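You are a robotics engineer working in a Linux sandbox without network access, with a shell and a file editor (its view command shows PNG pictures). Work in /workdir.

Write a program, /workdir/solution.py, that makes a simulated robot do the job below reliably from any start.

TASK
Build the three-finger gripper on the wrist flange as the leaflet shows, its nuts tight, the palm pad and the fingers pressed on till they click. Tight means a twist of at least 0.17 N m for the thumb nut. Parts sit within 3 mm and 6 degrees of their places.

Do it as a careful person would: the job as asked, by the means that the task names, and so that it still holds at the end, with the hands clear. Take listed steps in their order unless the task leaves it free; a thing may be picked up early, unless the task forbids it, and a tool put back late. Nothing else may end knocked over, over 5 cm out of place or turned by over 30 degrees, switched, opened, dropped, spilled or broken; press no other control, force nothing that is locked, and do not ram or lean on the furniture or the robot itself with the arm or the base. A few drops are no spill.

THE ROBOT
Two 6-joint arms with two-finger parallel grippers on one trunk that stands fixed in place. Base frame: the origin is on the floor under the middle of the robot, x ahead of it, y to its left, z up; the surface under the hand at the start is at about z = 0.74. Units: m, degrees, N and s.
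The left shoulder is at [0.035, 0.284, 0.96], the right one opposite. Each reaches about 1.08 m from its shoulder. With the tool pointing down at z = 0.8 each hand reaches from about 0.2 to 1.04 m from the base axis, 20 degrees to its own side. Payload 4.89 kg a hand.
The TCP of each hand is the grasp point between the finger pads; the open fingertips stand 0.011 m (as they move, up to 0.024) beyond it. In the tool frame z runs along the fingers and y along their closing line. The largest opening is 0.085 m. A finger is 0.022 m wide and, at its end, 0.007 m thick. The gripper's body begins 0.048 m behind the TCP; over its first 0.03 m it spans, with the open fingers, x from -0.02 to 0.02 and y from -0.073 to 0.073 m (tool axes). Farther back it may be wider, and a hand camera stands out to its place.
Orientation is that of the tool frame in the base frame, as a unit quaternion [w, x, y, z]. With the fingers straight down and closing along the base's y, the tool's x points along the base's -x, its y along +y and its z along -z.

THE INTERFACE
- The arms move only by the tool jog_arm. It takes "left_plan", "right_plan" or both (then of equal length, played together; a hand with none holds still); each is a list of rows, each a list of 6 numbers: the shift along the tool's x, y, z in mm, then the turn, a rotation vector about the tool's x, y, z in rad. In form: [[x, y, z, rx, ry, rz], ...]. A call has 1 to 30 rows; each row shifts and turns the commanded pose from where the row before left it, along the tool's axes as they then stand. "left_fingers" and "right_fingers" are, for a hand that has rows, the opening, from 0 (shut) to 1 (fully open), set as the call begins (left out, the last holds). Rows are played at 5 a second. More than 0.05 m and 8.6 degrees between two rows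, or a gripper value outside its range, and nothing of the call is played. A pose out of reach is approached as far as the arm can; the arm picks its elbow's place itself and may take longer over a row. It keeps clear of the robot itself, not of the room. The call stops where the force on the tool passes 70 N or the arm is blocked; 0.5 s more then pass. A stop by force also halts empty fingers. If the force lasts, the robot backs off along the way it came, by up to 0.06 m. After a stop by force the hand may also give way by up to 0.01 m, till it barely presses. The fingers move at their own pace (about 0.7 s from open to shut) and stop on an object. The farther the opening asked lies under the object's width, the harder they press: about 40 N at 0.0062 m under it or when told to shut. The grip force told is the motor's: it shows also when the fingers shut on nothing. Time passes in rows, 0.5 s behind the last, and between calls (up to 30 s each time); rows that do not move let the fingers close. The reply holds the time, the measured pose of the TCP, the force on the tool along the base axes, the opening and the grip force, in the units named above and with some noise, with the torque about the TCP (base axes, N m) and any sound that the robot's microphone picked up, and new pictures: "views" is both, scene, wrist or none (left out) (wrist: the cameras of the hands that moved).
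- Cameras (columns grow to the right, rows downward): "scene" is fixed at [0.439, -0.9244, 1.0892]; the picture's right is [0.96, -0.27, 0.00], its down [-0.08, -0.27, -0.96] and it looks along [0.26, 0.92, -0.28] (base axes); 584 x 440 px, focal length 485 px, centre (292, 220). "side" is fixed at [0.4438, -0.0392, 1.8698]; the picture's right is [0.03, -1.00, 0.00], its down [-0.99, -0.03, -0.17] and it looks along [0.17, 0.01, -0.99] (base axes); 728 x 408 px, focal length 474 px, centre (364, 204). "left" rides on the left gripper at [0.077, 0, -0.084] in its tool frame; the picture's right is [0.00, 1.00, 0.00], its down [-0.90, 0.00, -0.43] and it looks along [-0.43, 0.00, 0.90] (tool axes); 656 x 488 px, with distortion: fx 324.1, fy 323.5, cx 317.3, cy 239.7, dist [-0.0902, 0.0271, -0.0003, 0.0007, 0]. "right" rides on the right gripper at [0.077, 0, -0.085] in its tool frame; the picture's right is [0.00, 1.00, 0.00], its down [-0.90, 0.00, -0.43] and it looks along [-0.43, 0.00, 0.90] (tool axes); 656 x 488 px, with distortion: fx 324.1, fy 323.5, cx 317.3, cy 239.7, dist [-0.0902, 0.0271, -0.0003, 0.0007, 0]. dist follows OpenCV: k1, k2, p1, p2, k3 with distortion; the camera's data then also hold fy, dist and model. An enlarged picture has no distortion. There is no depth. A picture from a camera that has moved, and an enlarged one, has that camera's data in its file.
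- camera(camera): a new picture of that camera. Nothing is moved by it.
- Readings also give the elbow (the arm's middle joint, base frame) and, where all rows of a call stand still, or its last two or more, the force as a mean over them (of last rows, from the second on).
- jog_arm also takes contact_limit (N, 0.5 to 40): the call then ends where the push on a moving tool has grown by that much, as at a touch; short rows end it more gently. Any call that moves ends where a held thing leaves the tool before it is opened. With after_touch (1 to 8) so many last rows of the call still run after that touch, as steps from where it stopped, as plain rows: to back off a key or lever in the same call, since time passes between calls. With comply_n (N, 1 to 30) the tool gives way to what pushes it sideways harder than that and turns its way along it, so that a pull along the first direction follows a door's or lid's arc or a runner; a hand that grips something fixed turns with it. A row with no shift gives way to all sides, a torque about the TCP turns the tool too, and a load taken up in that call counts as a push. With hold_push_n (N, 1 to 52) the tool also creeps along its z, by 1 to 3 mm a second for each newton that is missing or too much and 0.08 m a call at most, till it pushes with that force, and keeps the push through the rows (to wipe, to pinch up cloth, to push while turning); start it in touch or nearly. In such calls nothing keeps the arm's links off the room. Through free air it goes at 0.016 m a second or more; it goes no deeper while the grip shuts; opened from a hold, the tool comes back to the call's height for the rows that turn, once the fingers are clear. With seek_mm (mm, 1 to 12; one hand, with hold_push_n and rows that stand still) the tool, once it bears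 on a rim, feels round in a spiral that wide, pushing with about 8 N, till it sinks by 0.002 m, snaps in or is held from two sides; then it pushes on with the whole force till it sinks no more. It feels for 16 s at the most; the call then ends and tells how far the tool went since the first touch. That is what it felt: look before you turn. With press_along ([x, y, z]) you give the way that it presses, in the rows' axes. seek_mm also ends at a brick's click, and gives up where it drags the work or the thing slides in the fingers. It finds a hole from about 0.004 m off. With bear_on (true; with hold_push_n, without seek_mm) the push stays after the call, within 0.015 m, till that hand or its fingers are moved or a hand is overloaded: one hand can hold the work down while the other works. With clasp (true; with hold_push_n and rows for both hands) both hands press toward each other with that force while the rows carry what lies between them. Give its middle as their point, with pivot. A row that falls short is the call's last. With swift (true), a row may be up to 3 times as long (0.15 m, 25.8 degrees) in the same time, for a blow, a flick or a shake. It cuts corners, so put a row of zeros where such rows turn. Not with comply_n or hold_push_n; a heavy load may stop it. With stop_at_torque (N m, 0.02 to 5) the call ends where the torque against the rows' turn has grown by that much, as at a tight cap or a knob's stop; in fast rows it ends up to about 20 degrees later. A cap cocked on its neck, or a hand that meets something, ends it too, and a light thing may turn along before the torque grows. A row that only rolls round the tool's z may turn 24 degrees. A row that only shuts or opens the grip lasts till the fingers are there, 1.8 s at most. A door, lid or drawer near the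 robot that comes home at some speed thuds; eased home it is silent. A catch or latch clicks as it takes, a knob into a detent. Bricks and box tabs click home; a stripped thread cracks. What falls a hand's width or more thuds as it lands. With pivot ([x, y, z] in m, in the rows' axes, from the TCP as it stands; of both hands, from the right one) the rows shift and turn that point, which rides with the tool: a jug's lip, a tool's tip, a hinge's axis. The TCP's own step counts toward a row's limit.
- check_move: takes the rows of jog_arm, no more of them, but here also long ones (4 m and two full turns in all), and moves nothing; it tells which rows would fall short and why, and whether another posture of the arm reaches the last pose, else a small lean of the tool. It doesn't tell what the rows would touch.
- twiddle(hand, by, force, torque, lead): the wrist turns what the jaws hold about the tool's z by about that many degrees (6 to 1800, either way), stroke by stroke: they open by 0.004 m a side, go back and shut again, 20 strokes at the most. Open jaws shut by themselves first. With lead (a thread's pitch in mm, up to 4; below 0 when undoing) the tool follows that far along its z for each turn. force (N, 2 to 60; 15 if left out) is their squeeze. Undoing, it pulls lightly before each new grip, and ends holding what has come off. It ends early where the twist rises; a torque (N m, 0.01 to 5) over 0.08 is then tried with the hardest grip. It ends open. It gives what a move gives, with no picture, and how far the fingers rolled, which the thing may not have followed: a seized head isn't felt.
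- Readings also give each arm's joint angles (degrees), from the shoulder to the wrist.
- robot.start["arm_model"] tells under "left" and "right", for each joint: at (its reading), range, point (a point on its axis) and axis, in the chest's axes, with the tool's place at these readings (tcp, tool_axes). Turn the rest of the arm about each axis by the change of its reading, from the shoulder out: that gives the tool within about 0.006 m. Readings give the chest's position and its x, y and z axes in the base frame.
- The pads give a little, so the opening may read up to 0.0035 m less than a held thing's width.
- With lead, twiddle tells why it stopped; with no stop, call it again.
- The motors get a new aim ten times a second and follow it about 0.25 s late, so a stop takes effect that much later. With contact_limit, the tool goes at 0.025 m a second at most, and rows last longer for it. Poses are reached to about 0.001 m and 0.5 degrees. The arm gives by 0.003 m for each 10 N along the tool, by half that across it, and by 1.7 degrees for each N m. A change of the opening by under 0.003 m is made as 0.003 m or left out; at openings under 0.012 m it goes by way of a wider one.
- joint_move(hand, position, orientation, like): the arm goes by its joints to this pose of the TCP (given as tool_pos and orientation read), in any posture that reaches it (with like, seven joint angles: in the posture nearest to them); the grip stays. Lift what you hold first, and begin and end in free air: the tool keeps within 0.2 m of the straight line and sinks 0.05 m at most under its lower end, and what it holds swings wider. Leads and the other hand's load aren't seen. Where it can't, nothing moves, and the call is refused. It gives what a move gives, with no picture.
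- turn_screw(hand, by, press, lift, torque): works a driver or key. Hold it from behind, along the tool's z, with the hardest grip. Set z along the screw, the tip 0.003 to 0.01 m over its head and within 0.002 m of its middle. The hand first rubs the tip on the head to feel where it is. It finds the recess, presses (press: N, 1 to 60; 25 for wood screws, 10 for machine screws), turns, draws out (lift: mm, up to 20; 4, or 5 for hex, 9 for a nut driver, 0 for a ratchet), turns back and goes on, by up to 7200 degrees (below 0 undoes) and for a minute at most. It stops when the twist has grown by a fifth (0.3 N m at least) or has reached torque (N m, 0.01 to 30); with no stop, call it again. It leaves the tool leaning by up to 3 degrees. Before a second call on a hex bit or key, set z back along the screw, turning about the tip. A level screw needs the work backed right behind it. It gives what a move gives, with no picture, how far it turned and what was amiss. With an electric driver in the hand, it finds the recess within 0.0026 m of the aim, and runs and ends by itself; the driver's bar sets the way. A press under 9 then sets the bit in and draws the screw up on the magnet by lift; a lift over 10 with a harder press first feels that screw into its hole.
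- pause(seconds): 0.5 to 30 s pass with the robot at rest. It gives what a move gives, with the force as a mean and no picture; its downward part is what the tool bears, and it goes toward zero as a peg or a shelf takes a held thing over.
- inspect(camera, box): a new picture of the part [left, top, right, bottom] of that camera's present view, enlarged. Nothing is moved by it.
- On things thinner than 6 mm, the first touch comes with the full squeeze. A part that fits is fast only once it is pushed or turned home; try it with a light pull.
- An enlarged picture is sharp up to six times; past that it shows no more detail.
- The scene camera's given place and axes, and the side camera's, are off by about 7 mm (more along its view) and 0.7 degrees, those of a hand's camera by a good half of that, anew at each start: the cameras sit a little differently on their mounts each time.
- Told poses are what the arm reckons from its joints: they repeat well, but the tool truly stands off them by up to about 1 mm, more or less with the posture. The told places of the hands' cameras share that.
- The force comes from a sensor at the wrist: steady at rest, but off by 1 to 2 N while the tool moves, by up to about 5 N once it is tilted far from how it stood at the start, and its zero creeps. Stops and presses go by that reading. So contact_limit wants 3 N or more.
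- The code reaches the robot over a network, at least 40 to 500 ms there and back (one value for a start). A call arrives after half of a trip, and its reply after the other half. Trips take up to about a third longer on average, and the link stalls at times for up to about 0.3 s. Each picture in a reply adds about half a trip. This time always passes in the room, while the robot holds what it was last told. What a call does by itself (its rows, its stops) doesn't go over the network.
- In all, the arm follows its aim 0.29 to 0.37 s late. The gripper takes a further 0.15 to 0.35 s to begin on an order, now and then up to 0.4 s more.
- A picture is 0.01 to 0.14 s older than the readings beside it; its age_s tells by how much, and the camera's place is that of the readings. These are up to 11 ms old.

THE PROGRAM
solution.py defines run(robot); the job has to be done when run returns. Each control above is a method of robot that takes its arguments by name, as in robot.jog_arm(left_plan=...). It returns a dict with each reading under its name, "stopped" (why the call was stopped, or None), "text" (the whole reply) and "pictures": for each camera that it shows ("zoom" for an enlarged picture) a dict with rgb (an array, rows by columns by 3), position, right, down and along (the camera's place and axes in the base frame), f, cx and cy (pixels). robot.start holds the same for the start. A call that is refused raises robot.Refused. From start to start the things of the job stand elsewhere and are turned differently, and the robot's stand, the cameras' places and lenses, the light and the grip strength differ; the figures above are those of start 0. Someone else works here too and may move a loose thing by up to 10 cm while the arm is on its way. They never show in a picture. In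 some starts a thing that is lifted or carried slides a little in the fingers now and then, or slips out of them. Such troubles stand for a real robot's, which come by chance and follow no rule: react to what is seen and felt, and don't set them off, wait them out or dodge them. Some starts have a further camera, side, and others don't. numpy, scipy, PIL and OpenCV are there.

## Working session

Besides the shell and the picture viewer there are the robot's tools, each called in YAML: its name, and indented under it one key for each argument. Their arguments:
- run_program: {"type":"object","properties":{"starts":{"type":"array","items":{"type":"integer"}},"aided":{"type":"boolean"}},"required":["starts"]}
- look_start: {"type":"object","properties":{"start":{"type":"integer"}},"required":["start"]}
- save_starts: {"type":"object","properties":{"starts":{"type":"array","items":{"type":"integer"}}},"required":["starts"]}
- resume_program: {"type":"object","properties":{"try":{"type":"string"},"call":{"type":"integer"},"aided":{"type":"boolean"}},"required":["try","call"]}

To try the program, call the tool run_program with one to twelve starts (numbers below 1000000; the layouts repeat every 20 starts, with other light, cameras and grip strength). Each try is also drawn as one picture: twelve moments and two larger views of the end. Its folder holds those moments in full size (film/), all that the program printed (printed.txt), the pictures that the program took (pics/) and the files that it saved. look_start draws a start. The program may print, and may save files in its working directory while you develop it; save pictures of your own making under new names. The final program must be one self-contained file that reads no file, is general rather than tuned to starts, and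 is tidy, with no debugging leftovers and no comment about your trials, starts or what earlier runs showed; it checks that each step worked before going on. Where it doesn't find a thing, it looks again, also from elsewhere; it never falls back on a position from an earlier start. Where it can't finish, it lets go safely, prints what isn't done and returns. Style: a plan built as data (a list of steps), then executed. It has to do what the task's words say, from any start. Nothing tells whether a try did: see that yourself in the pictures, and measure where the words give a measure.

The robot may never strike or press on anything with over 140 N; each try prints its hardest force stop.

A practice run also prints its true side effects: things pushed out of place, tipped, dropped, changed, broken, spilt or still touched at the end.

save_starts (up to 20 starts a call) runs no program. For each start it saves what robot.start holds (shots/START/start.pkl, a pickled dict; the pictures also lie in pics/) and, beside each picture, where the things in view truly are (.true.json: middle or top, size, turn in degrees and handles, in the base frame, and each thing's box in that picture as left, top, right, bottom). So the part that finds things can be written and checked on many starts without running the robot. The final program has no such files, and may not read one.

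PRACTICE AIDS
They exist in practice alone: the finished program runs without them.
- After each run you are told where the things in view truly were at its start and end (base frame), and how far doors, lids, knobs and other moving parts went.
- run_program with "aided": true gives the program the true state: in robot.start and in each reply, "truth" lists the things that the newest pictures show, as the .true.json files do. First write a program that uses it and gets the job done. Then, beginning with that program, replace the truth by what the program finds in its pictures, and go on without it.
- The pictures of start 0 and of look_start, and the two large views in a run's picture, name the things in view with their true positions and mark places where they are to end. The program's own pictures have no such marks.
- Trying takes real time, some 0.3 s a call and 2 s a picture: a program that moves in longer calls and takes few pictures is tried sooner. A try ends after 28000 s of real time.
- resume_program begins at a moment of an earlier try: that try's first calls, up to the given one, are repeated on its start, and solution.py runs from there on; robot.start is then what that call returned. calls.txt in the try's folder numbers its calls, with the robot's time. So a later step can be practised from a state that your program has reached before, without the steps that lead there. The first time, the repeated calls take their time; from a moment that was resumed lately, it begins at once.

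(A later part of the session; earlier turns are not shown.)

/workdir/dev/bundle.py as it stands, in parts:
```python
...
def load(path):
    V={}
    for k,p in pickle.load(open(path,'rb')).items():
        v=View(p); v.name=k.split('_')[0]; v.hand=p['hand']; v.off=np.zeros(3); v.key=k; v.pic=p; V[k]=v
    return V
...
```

```bash
cd /workdir && for k in 48 50 51 57; do echo == $k; done; grep -n "" runs/027_start48/log.txt | tail -48 | head -22 | cut -c1-200; echo; tail -62 runs/027_start50/log.txt | head -40 | cut -c1-200; echo; tail -22 runs/027_start51/log.txt | cut -c1-250; echo; tail -42 runs/027_start57/log.txt | head -18| cut -c1-200; cat dev/dm.py; ls runs/027_start48/d*.jpg | tail -3;  ls runs/027_start50/d*.jpg | tail -3; ls runs/027_start57/d*.jpg | tail -3; ls runs/027_start51/s*.pkl
```

```text
== 48
== 50
== 51
== 57
192:[426]    stack 0.64 [-0.96  1.37 -0.97]
193:[428]    lowered [-0.23  0.09  8.74] 0.2 [0.1 0.6 1.7] stopped in row 4 (right hand): the force on the tool changed by as much as was asked; the commanded pose now lies on the row's line, as far a
194:[429]    pushed [-0.33  0.09  8.74] 0.3 [-1.88 -0.08  8.75] 
195:[430]    sought [-0.43 -0.01  8.64] 0.9 [-0.33  0.34  9.09] the right tool went since the first touch: [-0.0001, -0.0001, -0.0001] | stopped in row 5 (right hand): it sank and bears again, or is h
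196:[431]    pushed [-0.43 -0.01  8.54] 0.9 [-1.35  0.31  8.42] 
197:[435]    load 0.81 0.81 -0.2 0.0 0.2 -0.1 0.2 -0.2  0.024
198:[436]    stack 0.72 [-1.59  1.44 -0.4 ]
199:[438]    lowered [0.48 0.01 8.01] 0.2 [-1.   1.2  3. ] stopped in row 4 (right hand): the force on the tool changed by as much as was asked; the commanded pose now lies on the row's line, as far a
200:[439]    pushed [0.48 0.01 8.01] 0.2 [-1.98  0.6   8.67] 
201:[440]    twiddled [ 0.6 -0.4 35.6] fingers rolled: 1100.0 | strokes: 7
202:[441]    twiddled [ 0.3 -0.1 33.5] fingers rolled: 900.0 | strokes: 6
203:[442]    twiddled [ 0.2 -0.1 32.9] fingers rolled: 140.0 | strokes: 3 | stopped: the twist at the wrist rose to the torque asked for
204:[446]    stack 0.63 [-1.55  1.03 -0.44]
205:[446]    built 0.82 -0.4 -0.2 0.2 -0.0 0.0 0.3 high 0.83 -0.0 -0.3 1.0 0.3 0.2 0.4 True
206:[446] nut: right builds=False tilt 15/15 w 24 at [ 0.918 -0.315  0.75 ] up 1.0 t 1388.2
207:[448]    sight nut 0.86 flat 0.85 moved 0.4 -0.4 -1.0 0.2 -0.0 2.5 free-flat 0.0 0.0 -0.1 -0.1 -0.1 -0.3
208:[453]    at grasp 0.2 -0.6 -1.1 -0.2 -0.4 -0.2 gap 0.024 [-0.01  1.68  0.96] 39.0
209:[456]    load 0.77 0.77 -0.4 0.1 0.3 0.4 0.3 -0.3  0.024
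210:[458]    down -0.3 0.4 0.1 0.1 0.2 0.4 [0.9 1.6 0.9]
211:[461] nut: right builds=True tilt 0/0 w 24 at [ 0.69  -0.225  0.749] up 1.0 t 1424.7
212:[463]    sight nut 0.80 flat 0.80 moved -0.5 0.0 0.0 -0.0 -0.0 -1.3 free-flat -0.2 -0.4 0.7 -0.2 0.2 1.1
213:[468]    at grasp 0.2 0.3 0.1 0.2 0.1 0.1 gap 0.024 [0.06 0.82 1.22] 38.3

[248]    lowered [0.09 0.06 1.56] 0.3 [ 1.5 -0.7  0.6] 
[249]    pushed [ 0.09  0.06 -0.14] 0.3 [-1.02  0.43  9.3 ] 
[254]    stack 0.78 [ 0.18  0.3  -0.07]
[254]    built 0.83 0.3 -0.1 -0.1 0.0 -0.0 0.1 high 0.82 0.3 -0.1 -0.0 -0.1 -0.0 0.2 False
[254] guide: left builds=False tilt 0/0 w 32 at [0.59  0.28  0.752] up 1.0 t 545.5
[256]    sight guide 0.83 flat 0.75 moved 0.3 0.1 0.0 -0.0 -0.0 0.4 free-flat -0.2 0.3 0.9 -0.1 -0.0 -0.0
[261]    at grasp -0.7 0.3 -0.2 -0.0 0.1 0.0 gap 0.0319 [ 1.93 -0.27  1.29] 33.2
[264]    load 0.80 0.80 0.0 -0.1 -0.4 -0.0 -0.3 0.1  0.0319
[266]    down 0.0 0.4 -0.1 -0.1 -0.2 -0.0 [ 2.1 -0.3  2.4]
[269] sleeve: left builds=False tilt 44/45 w 18 at [0.58  0.332 0.759] up -1.0 t 572.0
[271]    sight sleeve 0.07 flat 0.05 moved 1.1 -1.9 -0.0 -0.6 -3.8 -1.1 free-flat -21.4 9.8 12.6 34.0 77.9 -0.3
[271]    sight sleeve 0.21 flat 0.20 moved 51.2 -15.5 22.5 -51.3 -91.6 91.0 free-flat -1.4 -1.1 0.5 -2.5 1.9 0.0
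[271] sleeve: it is no longer where it was
[271]    searching {'sleeve': 1} search_changes [0.5798152  0.33243513 0.75850704] cpu 216
[277]    found sleeve [([0.401, 0.421, 0.755], 0.88), ([0.415, 0.567, 0.746], 0.57), ([0.476, 0.54, 0.75], 0.46)]
[277]    kept s046
[279]    sight sleeve 0.87 flat 0.91 moved -1.3 -3.8 4.5 -8.6 2.7 -0.8 free-flat 3.1 1.2 -2.5 2.4 -5.5 1.4
[279] sleeve: left builds=False tilt 45/45 w 18 at [0.4   0.419 0.759] up 1.0 t 594.0
[281]    sight sleeve 0.87 flat 0.88 moved -0.4 0.3 -0.2 0.0 -0.0 -2.3 free-flat -0.1 -0.5 1.4 0.1 0.1 -0.7
[286]    at grasp -0.1 0.3 -0.5 0.2 -0.0 -0.2 gap 0.0181 [ 1.79  0.4  -0.08] 33.7
[289]    load 0.91 0.91 0.3 -0.1 -0.8 -0.2 0.0 0.0  0.0181
[291]    down 4.2 -0.2 -4.1 -0.3 0.1 -0.0 [ 2.9 -0.2 -1.6]
[294] sleeve: left builds=True tilt 0/0 w 18 at [0.565 0.3   0.754] up 1.0 t 625.5
[296]    sight sleeve 0.64 flat 0.62 moved -0.2 -2.5 0.0 0.0 0.0 -2.3 free-flat -0.3 2.1 1.5 2.9 0.7 3.3
[298]    met 0.1 -0.3 -13.1 -0.0 0.1 -0.3 [ 1.7 -0.3  1.9]
[299] sleeve: the hand met something on its way to it
[299] sleeve: left builds=True tilt 0/0 w 18 at [0.568 0.3   0.754] up 1.0 t 634.5
[301]    sight sleeve 0.94 flat 0.42 moved -0.0 2.3 5.9 -0.3 -0.1 -1.1 free-flat 0.1 -0.3 5.9 -0.2 -0.1 -1.6
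[301] sleeve: left builds=True tilt 0/0 w 18 at [0.565 0.3   0.76 ] up 1.0 t 637.4
[303]    sight sleeve 0.94 flat 0.41 moved -0.0 0.4 0.6 0.0 -0.1 -1.9 free-flat 0.4 -0.5 6.5 -0.2 -0.2 -2.5
[306]    met 0.2 -0.6 -6.7 -0.2 0.1 -0.0 [ 1.2 -0.1  2.3]
[307] sleeve: the hand met something on its way to it
[307] sleeve: left builds=True tilt 0/0 w 18 at [0.565 0.3   0.761] up 1.0 t 647.3
[309]    sight sleeve 0.93 flat 0.42 moved 0.2 0.2 0.1 -0.0 0.3 -1.6 free-flat -0.3 -0.8 6.6 -0.3 0.1 4.9
[312]    met 0.2 0.4 -6.5 -0.2 -0.1 0.0 [ 1.5 -0.7  2.3]
[313] sleeve: the hand met something on its way to it
[313] sleeve: left builds=True tilt 0/0 w 18 at [0.565 0.3   0.761] up 1.0 t 658.4
[315]    sight sleeve 0.94 flat 0.43 moved -0.2 -0.4 -0.5 0.1 -0.4 -2.1 free-flat 0.9 -0.4 6.1 -0.1 -0.3 5.1
[318]    met 0.2 -0.2 -7.3 0.1 -0.1 -0.1 [1.2 0.6 1.8]
[319] sleeve: the hand met something on its way to it

[343]    at grasp -0.1 -1.0 0.2 0.1 0.1 0.1 gap 0.0201 [ 0.23 -0.48  0.13] 35.9
[345]    INJECT cover row 7 of 14 [ 0.695 -0.112  0.887]
[347] cover: it slipped out of the jaws
[347]    searching {'cover': 1} search_flange [ 0.6533 -0.0803  0.8869] cpu 115
[354]    found cover []
[354]    kept s067
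[354]    searching {'cover': 1} search_changes [ 0.6533 -0.0803  0.8869] cpu 117
[362]    found cover []
[362]    kept s068
[362]    searching {'cover': 1} search_changes [ 0.6533 -0.0803  0.8869] cpu 118
[388]    doubts finger [0.61 0.24 0.78] 0.4192136355226884
[391]    sight finger 0.88 flat 0.85 moved -1.1 -1.1 -0.0 0.0 0.0 0.0 free-flat -0.2 0.0 -0.8 0.0 0.3 -0.1
[391]    found cover []
[391]    kept s070
[391]    searching {'cover': 1} search_bench [ 0.6533 -0.0803  0.8869] cpu 122
[416]    found cover []
[416]    kept s071
[416]    searching {'cover': 1} search_bench [ 0.6533 -0.0803  0.8869] cpu 162
[441]    found cover []
[441]    kept s072
[441] Stopped: a cover is nowhere to be seen. Not built in: cover, nut, nut, nut, pad, finger, finger, finger.
[443] real 1444 s cpu 197 rss 389

[569]    stack 0.70 [-0.09 -0.72  0.02]
[569]    built 0.85 -0.1 -0.7 0.0 -0.0 0.0 0.1 high 0.85 0.0 -0.7 0.9 -0.0 0.3 -0.0 True
[569] finger: right builds=False tilt 47/45 w 21 at [ 0.816 -0.289  0.75 ] up -0.03 t 1765.8
[572]    sight finger 0.86 flat 0.87 moved -0.8 0.0 -0.5 -0.0 0.2 0.0 free-flat -0.1 0.5 -0.2 -0.3 0.1 0.0
[577]    at grasp 0.3 -0.0 -0.2 0.2 0.1 -0.0 gap 0.0204 [-3.45 -0.96 -0.03] 33.2
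[580]    load 0.80 0.80 -0.9 -0.1 1.1 1.0 -0.5 0.2  0.0204
[582]    down 0.4 -0.3 -0.0 -0.4 -0.1 -0.0 [-2.3  0.6  0.3]
[585] finger: right builds=True tilt 0/0 w 18 at [ 0.82 -0.27  0.78] up 1.0 t 1841.0
[587]    sight finger 0.88 flat 0.87 moved 0.1 -2.3 0.0 -0.0 -0.0 0.5 free-flat -0.1 -0.0 0.5 -0.0 -0.1 0.1
[592]    at grasp -0.3 0.3 -0.3 -0.2 -0.0 0.1 gap 0.018 [-0.65  0.4   0.7 ] 32.6
[595]    load 0.85 0.85 0.3 -0.1 -0.3 0.6 -0.1 -0.4  0.018
[596]    stack 0.75 [-0.5   0.33 -0.07]
[596]    base 0.66 -0.0 0.2 0.0 0.0 0.0 -0.0
[598]    lowered [-0.42 -0.02  9.89] 0.3 [-0.9  0.6 -0.3] stopped in row 5 (right hand): the force on the tool changed by as much as was asked; the commanded pose now lies on the row's line, as far al
[599]    pushed [0.08 0.48 1.29] 0.4 [-1.32 -0.35  7.16] 
[600]    pressed 14 -0.1 [-1.39 -1.29 13.04] 
[601]    pressed 17 -0.2 [-2.04 -1.56 16.34] 
[602]    pressed 20 -0.9 [-1.39 -2.29 18.96] heard: snap
import sys,glob,cv2,numpy as np
# dm.py rundir cols scale pattern...
d=sys.argv[1]; cols=int(sys.argv[2]); sc=float(sys.argv[3])
F=[f for p in sys.argv[4:] for f in sorted(glob.glob(f'/workdir/runs/{d}/{p}.jpg'))]
ims=[cv2.resize(cv2.imread(f),None,fx=sc,fy=sc,interpolation=cv2.INTER_AREA) for f in F]
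h=max(i.shape[0] for i in ims); w=max(i.shape[1] for i in ims)
W=np.zeros((h*((len(ims)+cols-1)//cols),w*cols,3),np.uint8)
for k,i in enumerate(ims): W[k//cols*h:k//cols*h+i.shape[0],k%cols*w:k%cols*w+i.shape[1]]=i
cv2.imwrite('/tmp/a.png',W)
runs/027_start48/d106_sight_nut.jpg
runs/027_start48/d107_sight_nut.jpg
runs/027_start48/d108_sight_nut.jpg
runs/027_start50/d057_sight_sleeve.jpg
runs/027_start50/d058_sight_sleeve.jpg
runs/027_start50/d059_sight_sleeve.jpg
runs/027_start57/d128_sight_finger.jpg
runs/027_start57/d129_sight_finger.jpg
runs/027_start57/d130_sight_finger.jpg
runs/027_start51/s025_sleeve.pkl
runs/027_start51/s044_cam.pkl
runs/027_start51/s067_cover.pkl
runs/027_start51/s068_cover.pkl
runs/027_start51/s070_cover.pkl
runs/027_start51/s071_cover.pkl
runs/027_start51/s072_cover.pkl
```

```bash
cd /workdir && cat dev/util.py | head -70; export NOBUILD=1; python - <<'E'
import cv2,glob,pickle,numpy as np
ims=[cv2.imread(f) for f in ['runs/027_start48/d108_sight_nut.jpg','runs/027_start50/d059_sight_sleeve.jpg','runs/027_start57/d130_sight_finger.jpg']]
d=pickle.load(open('runs/027_start51/s067_cover.pkl','rb'))
ims+=[cv2.imdecode(v['jpg'],1)[...,::-1] for v in d['views']]
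ims=[cv2.resize(i,(492,366),interpolation=cv2.INTER_AREA) for i in ims]
while len(ims)<6: ims.append(ims[0]*0)
cv2.imwrite('/tmp/a.png',np.vstack([np.hstack(ims[:3]),np.hstack(ims[3:6])]))
E
tail -25 runs/027_start57/log.txt | head -6 | cut -c1-200; sed -n 214,226p runs/027_start48/log.txt | cut -c1-200; grep -n "INJECT\|sight sleeve\|found sleeve\|builds=" runs/027_start50/log.txt | head -50 | cut -c1-170
```

```text
import sys,pickle,glob,json,time,os
sys.path.insert(0,'/workdir/dev')
os.system('cat /workdir/src/*.py > /workdir/dev/lib.py') if not os.environ.get('NOBUILD') else None
from lib import *
import lib
np.set_printoptions(precision=2,suppress=True,linewidth=200)
NAMES={'servo motor':'servo','spacer sleeve':'sleeve','guide plate':'guide','cam disc':'cam','finger slider':'slider','cover plate':'cover','thumb nut':'nut','palm pad':'pad','gripper finger':'finger'}
class FakeRobot:
    def __init__(s,k): s.start=pickle.load(open(f'/workdir/shots/{k}/start.pkl','rb'))
def survey(k):
    r=FakeRobot(k); A={s:Arm(r,s) for s in ('left','right')}; V=[]
    for p in pickle.load(open(glob.glob(f'/workdir/runs/0[01][019]_start{k}/survey.pkl')[0],'rb')):
        a=A[p['hand']]; a.T=p['tool']; V.append(View(p,a))
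    return A,V
def truth(k):
    out={}
    for f in glob.glob(f'/workdir/shots/{k}/pics/*.true.json'):
        for t in json.load(open(f))['things']:
            if t['name'] in NAMES: out[tuple(t['centre'])]=t
    return list(out.values())
def overlay(v,things,zoom=1,others=(),col=(0,255,0)):
    im=cv2.resize(v.rgb,None,fx=zoom,fy=zoom,interpolation=cv2.INTER_CUBIC).copy()
    if things:
        for u in (v.pixels(v.edges_of(things,others,3000)[0])+.5)*zoom-.5:
            cv2.circle(im,(int(round(u[0]*16)),int(round(u[1]*16))),10,col,-1,cv2.LINE_AA,4)
    return im
def crop(v,things,size=300,others=(),pad=1.3,draw=True):
    t=things[0]; r=t.shape.radius*pad/v.pixel_size(t.middle); z=size/2/r; c=v.pixels(t.middle)
    im=cv2.warpAffine(v.rgb,np.array([[z,0,size/2-z*c[0]],[0,z,size/2-z*c[1]]]),(size,size),flags=cv2.INTER_CUBIC)
    if draw:
      for u in (v.pixels(v.edges_of(things,others,3000)[0])-c)*z+size/2:
        cv2.circle(im,(int(round(u[0]*16)),int(round(u[1]*16))),9,(0,255,0),-1,cv2.LINE_AA,4)
    return im
def caption(im,s): cv2.putText(im,s,(3,14),0,.45,(255,255,0),1,cv2.LINE_AA); return im
def show(ims,cols,out='/tmp/a.png',scale=1):
    h=max(i.shape[0] for i in ims); w=max(i.shape[1] for i in ims)
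    W=np.zeros((h*((len(ims)+cols-1)//cols),w*cols,3),np.uint8)
    for k,i in enumerate(ims): W[k//cols*h:k//cols*h+i.shape[0],k%cols*w:k%cols*w+i.shape[1]]=i
    if scale!=1: W=cv2.resize(W,None,fx=scale,fy=scale,interpolation=cv2.INTER_AREA)
    cv2.imwrite(out,W[...,::-1])
def P6(T): return np.r_[T[:3,3]*1000,Rotation.from_matrix(T[:3,:3]).as_euler('xyz',degrees=True)].round(1)
def calibrated(k,run='012'):
    d=pickle.load(open(f'/workdir/runs/{run}_start{k}/cal.pkl','rb')); b=Bench(FakeRobot(k%20),{}); V=[]
    for a in b.arms: a.camera=d['cam'][a.side]; a.grey=d['grey'][a.side]
    for p in d['pics']:
        a=[a for a in b.arms if a.side==p['hand']][0]; a.T=p['tool']; a.gap=p['gap']; V.append(View(p,a))
    b.built=[Thing('flange',d['flange'])]
    return b,V
class FA: pass
def dview(run,name):
    d=pickle.load(open(glob.glob(f'/workdir/runs/{run}/{name}*.pkl')[0],'rb')); a=FA(); a.T=d['tool']; a.camera=d['camera']; a.gap=d['gap']; a.grey=d['grey']; a.side=d['side']
    v=View(dict(rgb=d['rgb'],f=d['f'],cx=d['centre'][0]+.5,cy=d['centre'][1]+.5),a)
    return v,[Thing(*t) for t in d['things']],[Thing(*t) for t in d['others']]
def kept(run,name):
    d=pickle.load(open(glob.glob(f'/workdir/runs/{run}/{name}*.pkl')[0],'rb')); V=[]
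    for p in d['views']:
        a=FA(); a.T=p['tool']; a.camera=p['camera']; a.gap=p['gap']; a.grey=p['grey']; a.side=p['side']
        V.append(View(dict(rgb=cv2.imdecode(p['jpg'],1),f=p['f'],cx=p['centre'][0]+.5,cy=p['centre'][1]+.5),a))
    return V,[[Thing(*t) for t in L] for L in d['things']]
def restored(run,call):
    st=pickle.load(open(f'/workdir/runs/{run}/ck{call}.pkl','rb')); r=FA(); r.start={**st['start'],'pictures':st['lens']}
    B=Builder(r,PLAN); b=B.bench
    for a,(a.camera,a.grey,a.aim) in zip(b.arms,st['arms']): a.T=a.aim; a.gap=0.03
    b.needed.clear(); b.needed.update(st['needed']); b.clutter,b.top=st['clutter'],st['top']; b.charted=binary_dilation(b.top,iterations=11)
    b.fixtures,b.built,b.loose=([Thing(*x) for x in L] for L in st['things'])
    return B
[602]    pressed 20 -0.9 [-1.39 -2.29 18.96] heard: snap
[607]    stack 0.74 [-0.5   0.31 -0.06]
[607]    built 0.74 1.0 0.7 0.1 -0.0 0.0 -0.4 high 0.74 0.6 0.6 1.3 -0.0 -0.0 -0.3 True
[609]    sight finger 0.82 flat 0.82 moved 0.1 0.0 -0.6 0.0 -0.1 -0.0 free-flat 0.1 1.1 -0.1 -0.1 0.0 0.5
[609] finger: there is no way to take it
[611]    sight finger 0.82 flat 0.82 moved 0.0 -0.0 0.1 0.0 -0.0 -0.0 free-flat 0.1 1.1 -0.1 0.0 0.0 0.5
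[470]    INJECT nut row 11 of 14 [ 0.589 -0.076  0.885]
[472] nut: it slipped out of the jaws
[472]    searching {'nut': 1} search_flange [ 0.5786 -0.0606  0.8742] cpu 232
[479]    found nut [([0.607, -0.074, 0.831], 0.65)]
[479]    kept s098
[481]    sight nut 0.66 flat 0.65 moved -0.1 -0.6 0.2 -0.1 0.2 -2.2 free-flat -0.4 2.4 -0.1 -1.5 -0.3 -0.0
[483]    sight nut 0.69 flat 0.64 moved 0.0 0.1 0.1 0.0 -0.0 0.8 free-flat -0.5 2.9 -0.2 -1.4 -0.3 -0.0
[483] nut: there is no way to take it
[485]    sight nut 0.67 flat 0.67 moved 0.1 0.3 0.1 0.0 -0.3 1.9 free-flat -0.3 2.4 -0.1 -1.5 0.0 0.0
[485] nut: there is no way to take it
[487]    sight nut 0.64 flat 0.65 moved 0.0 -0.0 -0.2 0.0 0.3 1.3 free-flat -0.2 1.9 -0.1 -1.5 0.0 -0.0
[487] nut: there is no way to take it
[489]    sight nut 0.70 flat 0.66 moved 0.0 -0.3 0.1 -0.0 -0.0 -0.5 free-flat -0.3 2.4 -0.1 -1.4 -0.2 -0.0
15:[55]    found sleeve [([0.372, 0.359, 0.749], 0.87), ([0.43, 0.12, 0.75], 0.77), ([0.601, 0.425, 0.755], 0.74), ([0.48, 0.542, 0.749], 0.44), ([0.421, 0.541, 0.752], 0
19:[61] finger: left builds=False tilt 5/2 w 21 at [0.677 0.04  0.754] up 0.07 t 136.2
22:[69]    INJECT finger row 0 of 24 [0.704 0.025 0.805]
28:[80] guide: left builds=False tilt 0/0 w 32 at [0.599 0.231 0.752] up 1.0 t 161.2
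33:[96] servo: right builds=True tilt 0/0 w 28 at [ 0.453 -0.003  0.762] up 1.0 t 202.1
42:[116] sleeve: left builds=True tilt 8/0 w 18 at [0.43 0.12 0.75] up 0.99 t 229.5
43:[120]    sight sleeve 0.85 flat 0.89 moved 0.3 -3.1 3.9 -7.6 -2.0 -1.9 free-flat -0.3 0.3 0.3 0.5 0.5 2.6
44:[120] sleeve: left builds=True tilt 0/0 w 18 at [0.43  0.118 0.754] up 1.0 t 272.5
45:[122]    sight sleeve 0.85 flat 0.85 moved -0.1 0.1 -0.0 0.0 -0.0 -3.4 free-flat 0.1 -0.0 -0.1 -0.1 -0.2 0.4
48:[130] sleeve: left builds=True tilt 0/0 w 18 at [0.43  0.118 0.754] up 1.0 t 289.0
49:[132]    sight sleeve 0.06 flat 0.06 moved -0.3 -0.1 0.0 0.0 0.0 2.0 free-flat -0.1 -0.1 0.0 -0.2 0.6 -0.4
50:[132]    sight sleeve 0.06 flat 0.07 moved 37.3 -5.2 -0.0 0.0 0.0 -13.0 free-flat 0.5 -0.3 0.3 0.5 0.4 -0.2
53:[139]    found sleeve [([0.36, 0.173, 0.754], 0.81), ([0.426, 0.56, 0.751], 0.66), ([0.479, 0.539, 0.747], 0.5)]
55:[142]    sight sleeve 0.79 flat 0.84 moved 0.2 -3.1 -0.0 -6.1 -0.3 -7.8 free-flat -0.2 1.8 -1.4 3.5 0.6 5.2
56:[142] sleeve: left builds=True tilt 0/0 w 18 at [0.36  0.172 0.754] up 1.0 t 316.1
57:[144]    sight sleeve 0.85 flat 0.84 moved -0.3 -0.0 0.0 0.0 -0.0 -0.5 free-flat 0.1 -0.0 -0.0 -0.0 -0.3 0.0
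59:[151]    INJECT sleeve row 1 of 14 [0.36  0.172 0.811]
62:[161]    found sleeve [([0.368, 0.139, 0.751], 0.67), ([0.318, 0.082, 0.762], 0.57), ([0.315, 0.081, 0.745], 0.53)]
64:[164]    sight sleeve 0.62 flat 0.55 moved 3.4 -2.3 0.2 0.1 0.0 1.3 free-flat -1.2 3.8 -0.2 1.1 -0.3 0.0
65:[164]    sight sleeve 0.49 flat 0.47 moved 2.0 -2.4 28.5 -5.5 179.8 0.2 free-flat 0.0 2.9 -0.2 2.8 1.8 -0.0
66:[164] sleeve: left builds=True tilt 5/0 w 18 at [0.601 0.425 0.755] up 1.0 t 363.4
67:[166]    sight sleeve 0.87 flat 0.87 moved -1.1 2.5 -0.4 5.1 1.7 0.9 free-flat -0.1 -0.0 0.4 0.1 -0.2 0.3
69:[173]    INJECT sleeve row 5 of 21 [0.583 0.352 0.818]
72:[182]    found sleeve [([0.579, 0.332, 0.76], 0.75), ([0.419, 0.538, 0.755], 0.51), ([0.477, 0.54, 0.752], 0.45)]
74:[184]    sight sleeve 0.86 flat 0.16 moved 0.2 -0.2 1.9 1.4 -0.2 -2.0 free-flat -9.5 15.9 13.8 74.9 46.9 -4.3
75:[184] sleeve: left builds=True tilt 1/0 w 18 at [0.372 0.359 0.749] up 1.0 t 410.9
76:[186]    sight sleeve 0.83 flat 0.83 moved -0.1 -0.6 5.4 -1.3 -0.4 3.2 free-flat 0.2 0.1 -0.2 0.1 -0.2 -0.3
77:[186] sleeve: left builds=True tilt 0/0 w 18 at [0.372 0.359 0.754] up 1.0 t 416.4
78:[188]    sight sleeve 0.86 flat 0.85 moved 0.1 -0.1 0.0 -0.0 0.0 3.4 free-flat 0.0 0.0 0.2 0.1 -0.3 -0.3
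86:[205] sleeve: left builds=False tilt 2/0 w 18 at [0.365 0.14  0.749] up -0.0 t 450.5
87:[207]    sight sleeve 0.71 flat 0.69 moved -0.1 -0.0 0.1 0.0 -0.1 -1.0 free-flat 0.0 -1.2 -0.5 -0.1 -0.0 0.0
91:[220] sleeve: left builds=False tilt 45/45 w 18 at [0.54  0.425 0.749] up 0.0 t 486.2
92:[222]    sight sleeve 0.82 flat 0.83 moved -0.7 0.0 0.8 -0.0 0.0 -2.5 free-flat 0.0 -0.0 0.3 -0.3 0.0 0.0
96:[235] sleeve: left builds=True tilt 0/0 w 18 at [0.54  0.425 0.754] up 1.0 t 512.1
97:[237]    sight sleeve 0.90 flat 0.89 moved -0.1 0.4 -0.0 0.0 0.0 -2.1 free-flat -0.0 0.1 0.0 0.3 0.0 0.4
105:[254] guide: left builds=False tilt 0/0 w 32 at [0.59  0.28  0.752] up 1.0 t 545.5
110:[269] sleeve: left builds=False tilt 44/45 w 18 at [0.58  0.332 0.759] up -1.0 t 572.0
111:[271]    sight sleeve 0.07 flat 0.05 moved 1.1 -1.9 -0.0 -0.6 -3.8 -1.1 free-flat -21.4 9.8 12.6 34.0 77.9 -0.3
112:[271]    sight sleeve 0.21 flat 0.20 moved 51.2 -15.5 22.5 -51.3 -91.6 91.0 free-flat -1.4 -1.1 0.5 -2.5 1.9 0.0
115:[277]    found sleeve [([0.401, 0.421, 0.755], 0.88), ([0.415, 0.567, 0.746], 0.57), ([0.476, 0.54, 0.75], 0.46)]
117:[279]    sight sleeve 0.87 flat 0.91 moved -1.3 -3.8 4.5 -8.6 2.7 -0.8 free-flat 3.1 1.2 -2.5 2.4 -5.5 1.4
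118:[279] sleeve: left builds=False tilt 45/45 w 18 at [0.4   0.419 0.759] up 1.0 t 594.0
119:[281]    sight sleeve 0.87 flat 0.88 moved -0.4 0.3 -0.2 0.0 -0.0 -2.3 free-flat -0.1 -0.5 1.4 0.1 0.1 -0.7
123:[294] sleeve: left builds=True tilt 0/0 w 18 at [0.565 0.3   0.754] up 1.0 t 625.5
124:[296]    sight sleeve 0.64 flat 0.62 moved -0.2 -2.5 0.0 0.0 0.0 -2.3 free-flat -0.3 2.1 1.5 2.9 0.7 3.3
127:[299] sleeve: left builds=True tilt 0/0 w 18 at [0.568 0.3   0.754] up 1.0 t 634.5
128:[301]    sight sleeve 0.94 flat 0.42 moved -0.0 2.3 5.9 -0.3 -0.1 -1.1 free-flat 0.1 -0.3 5.9 -0.2 -0.1 -1.6
129:[301] sleeve: left builds=True tilt 0/0 w 18 at [0.565 0.3   0.76 ] up 1.0 t 637.4
130:[303]    sight sleeve 0.94 flat 0.41 moved -0.0 0.4 0.6 0.0 -0.1 -1.9 free-flat 0.4 -0.5 6.5 -0.2 -0.2 -2.5
133:[307] sleeve: left builds=True tilt 0/0 w 18 at [0.565 0.3   0.761] up 1.0 t 647.3
```

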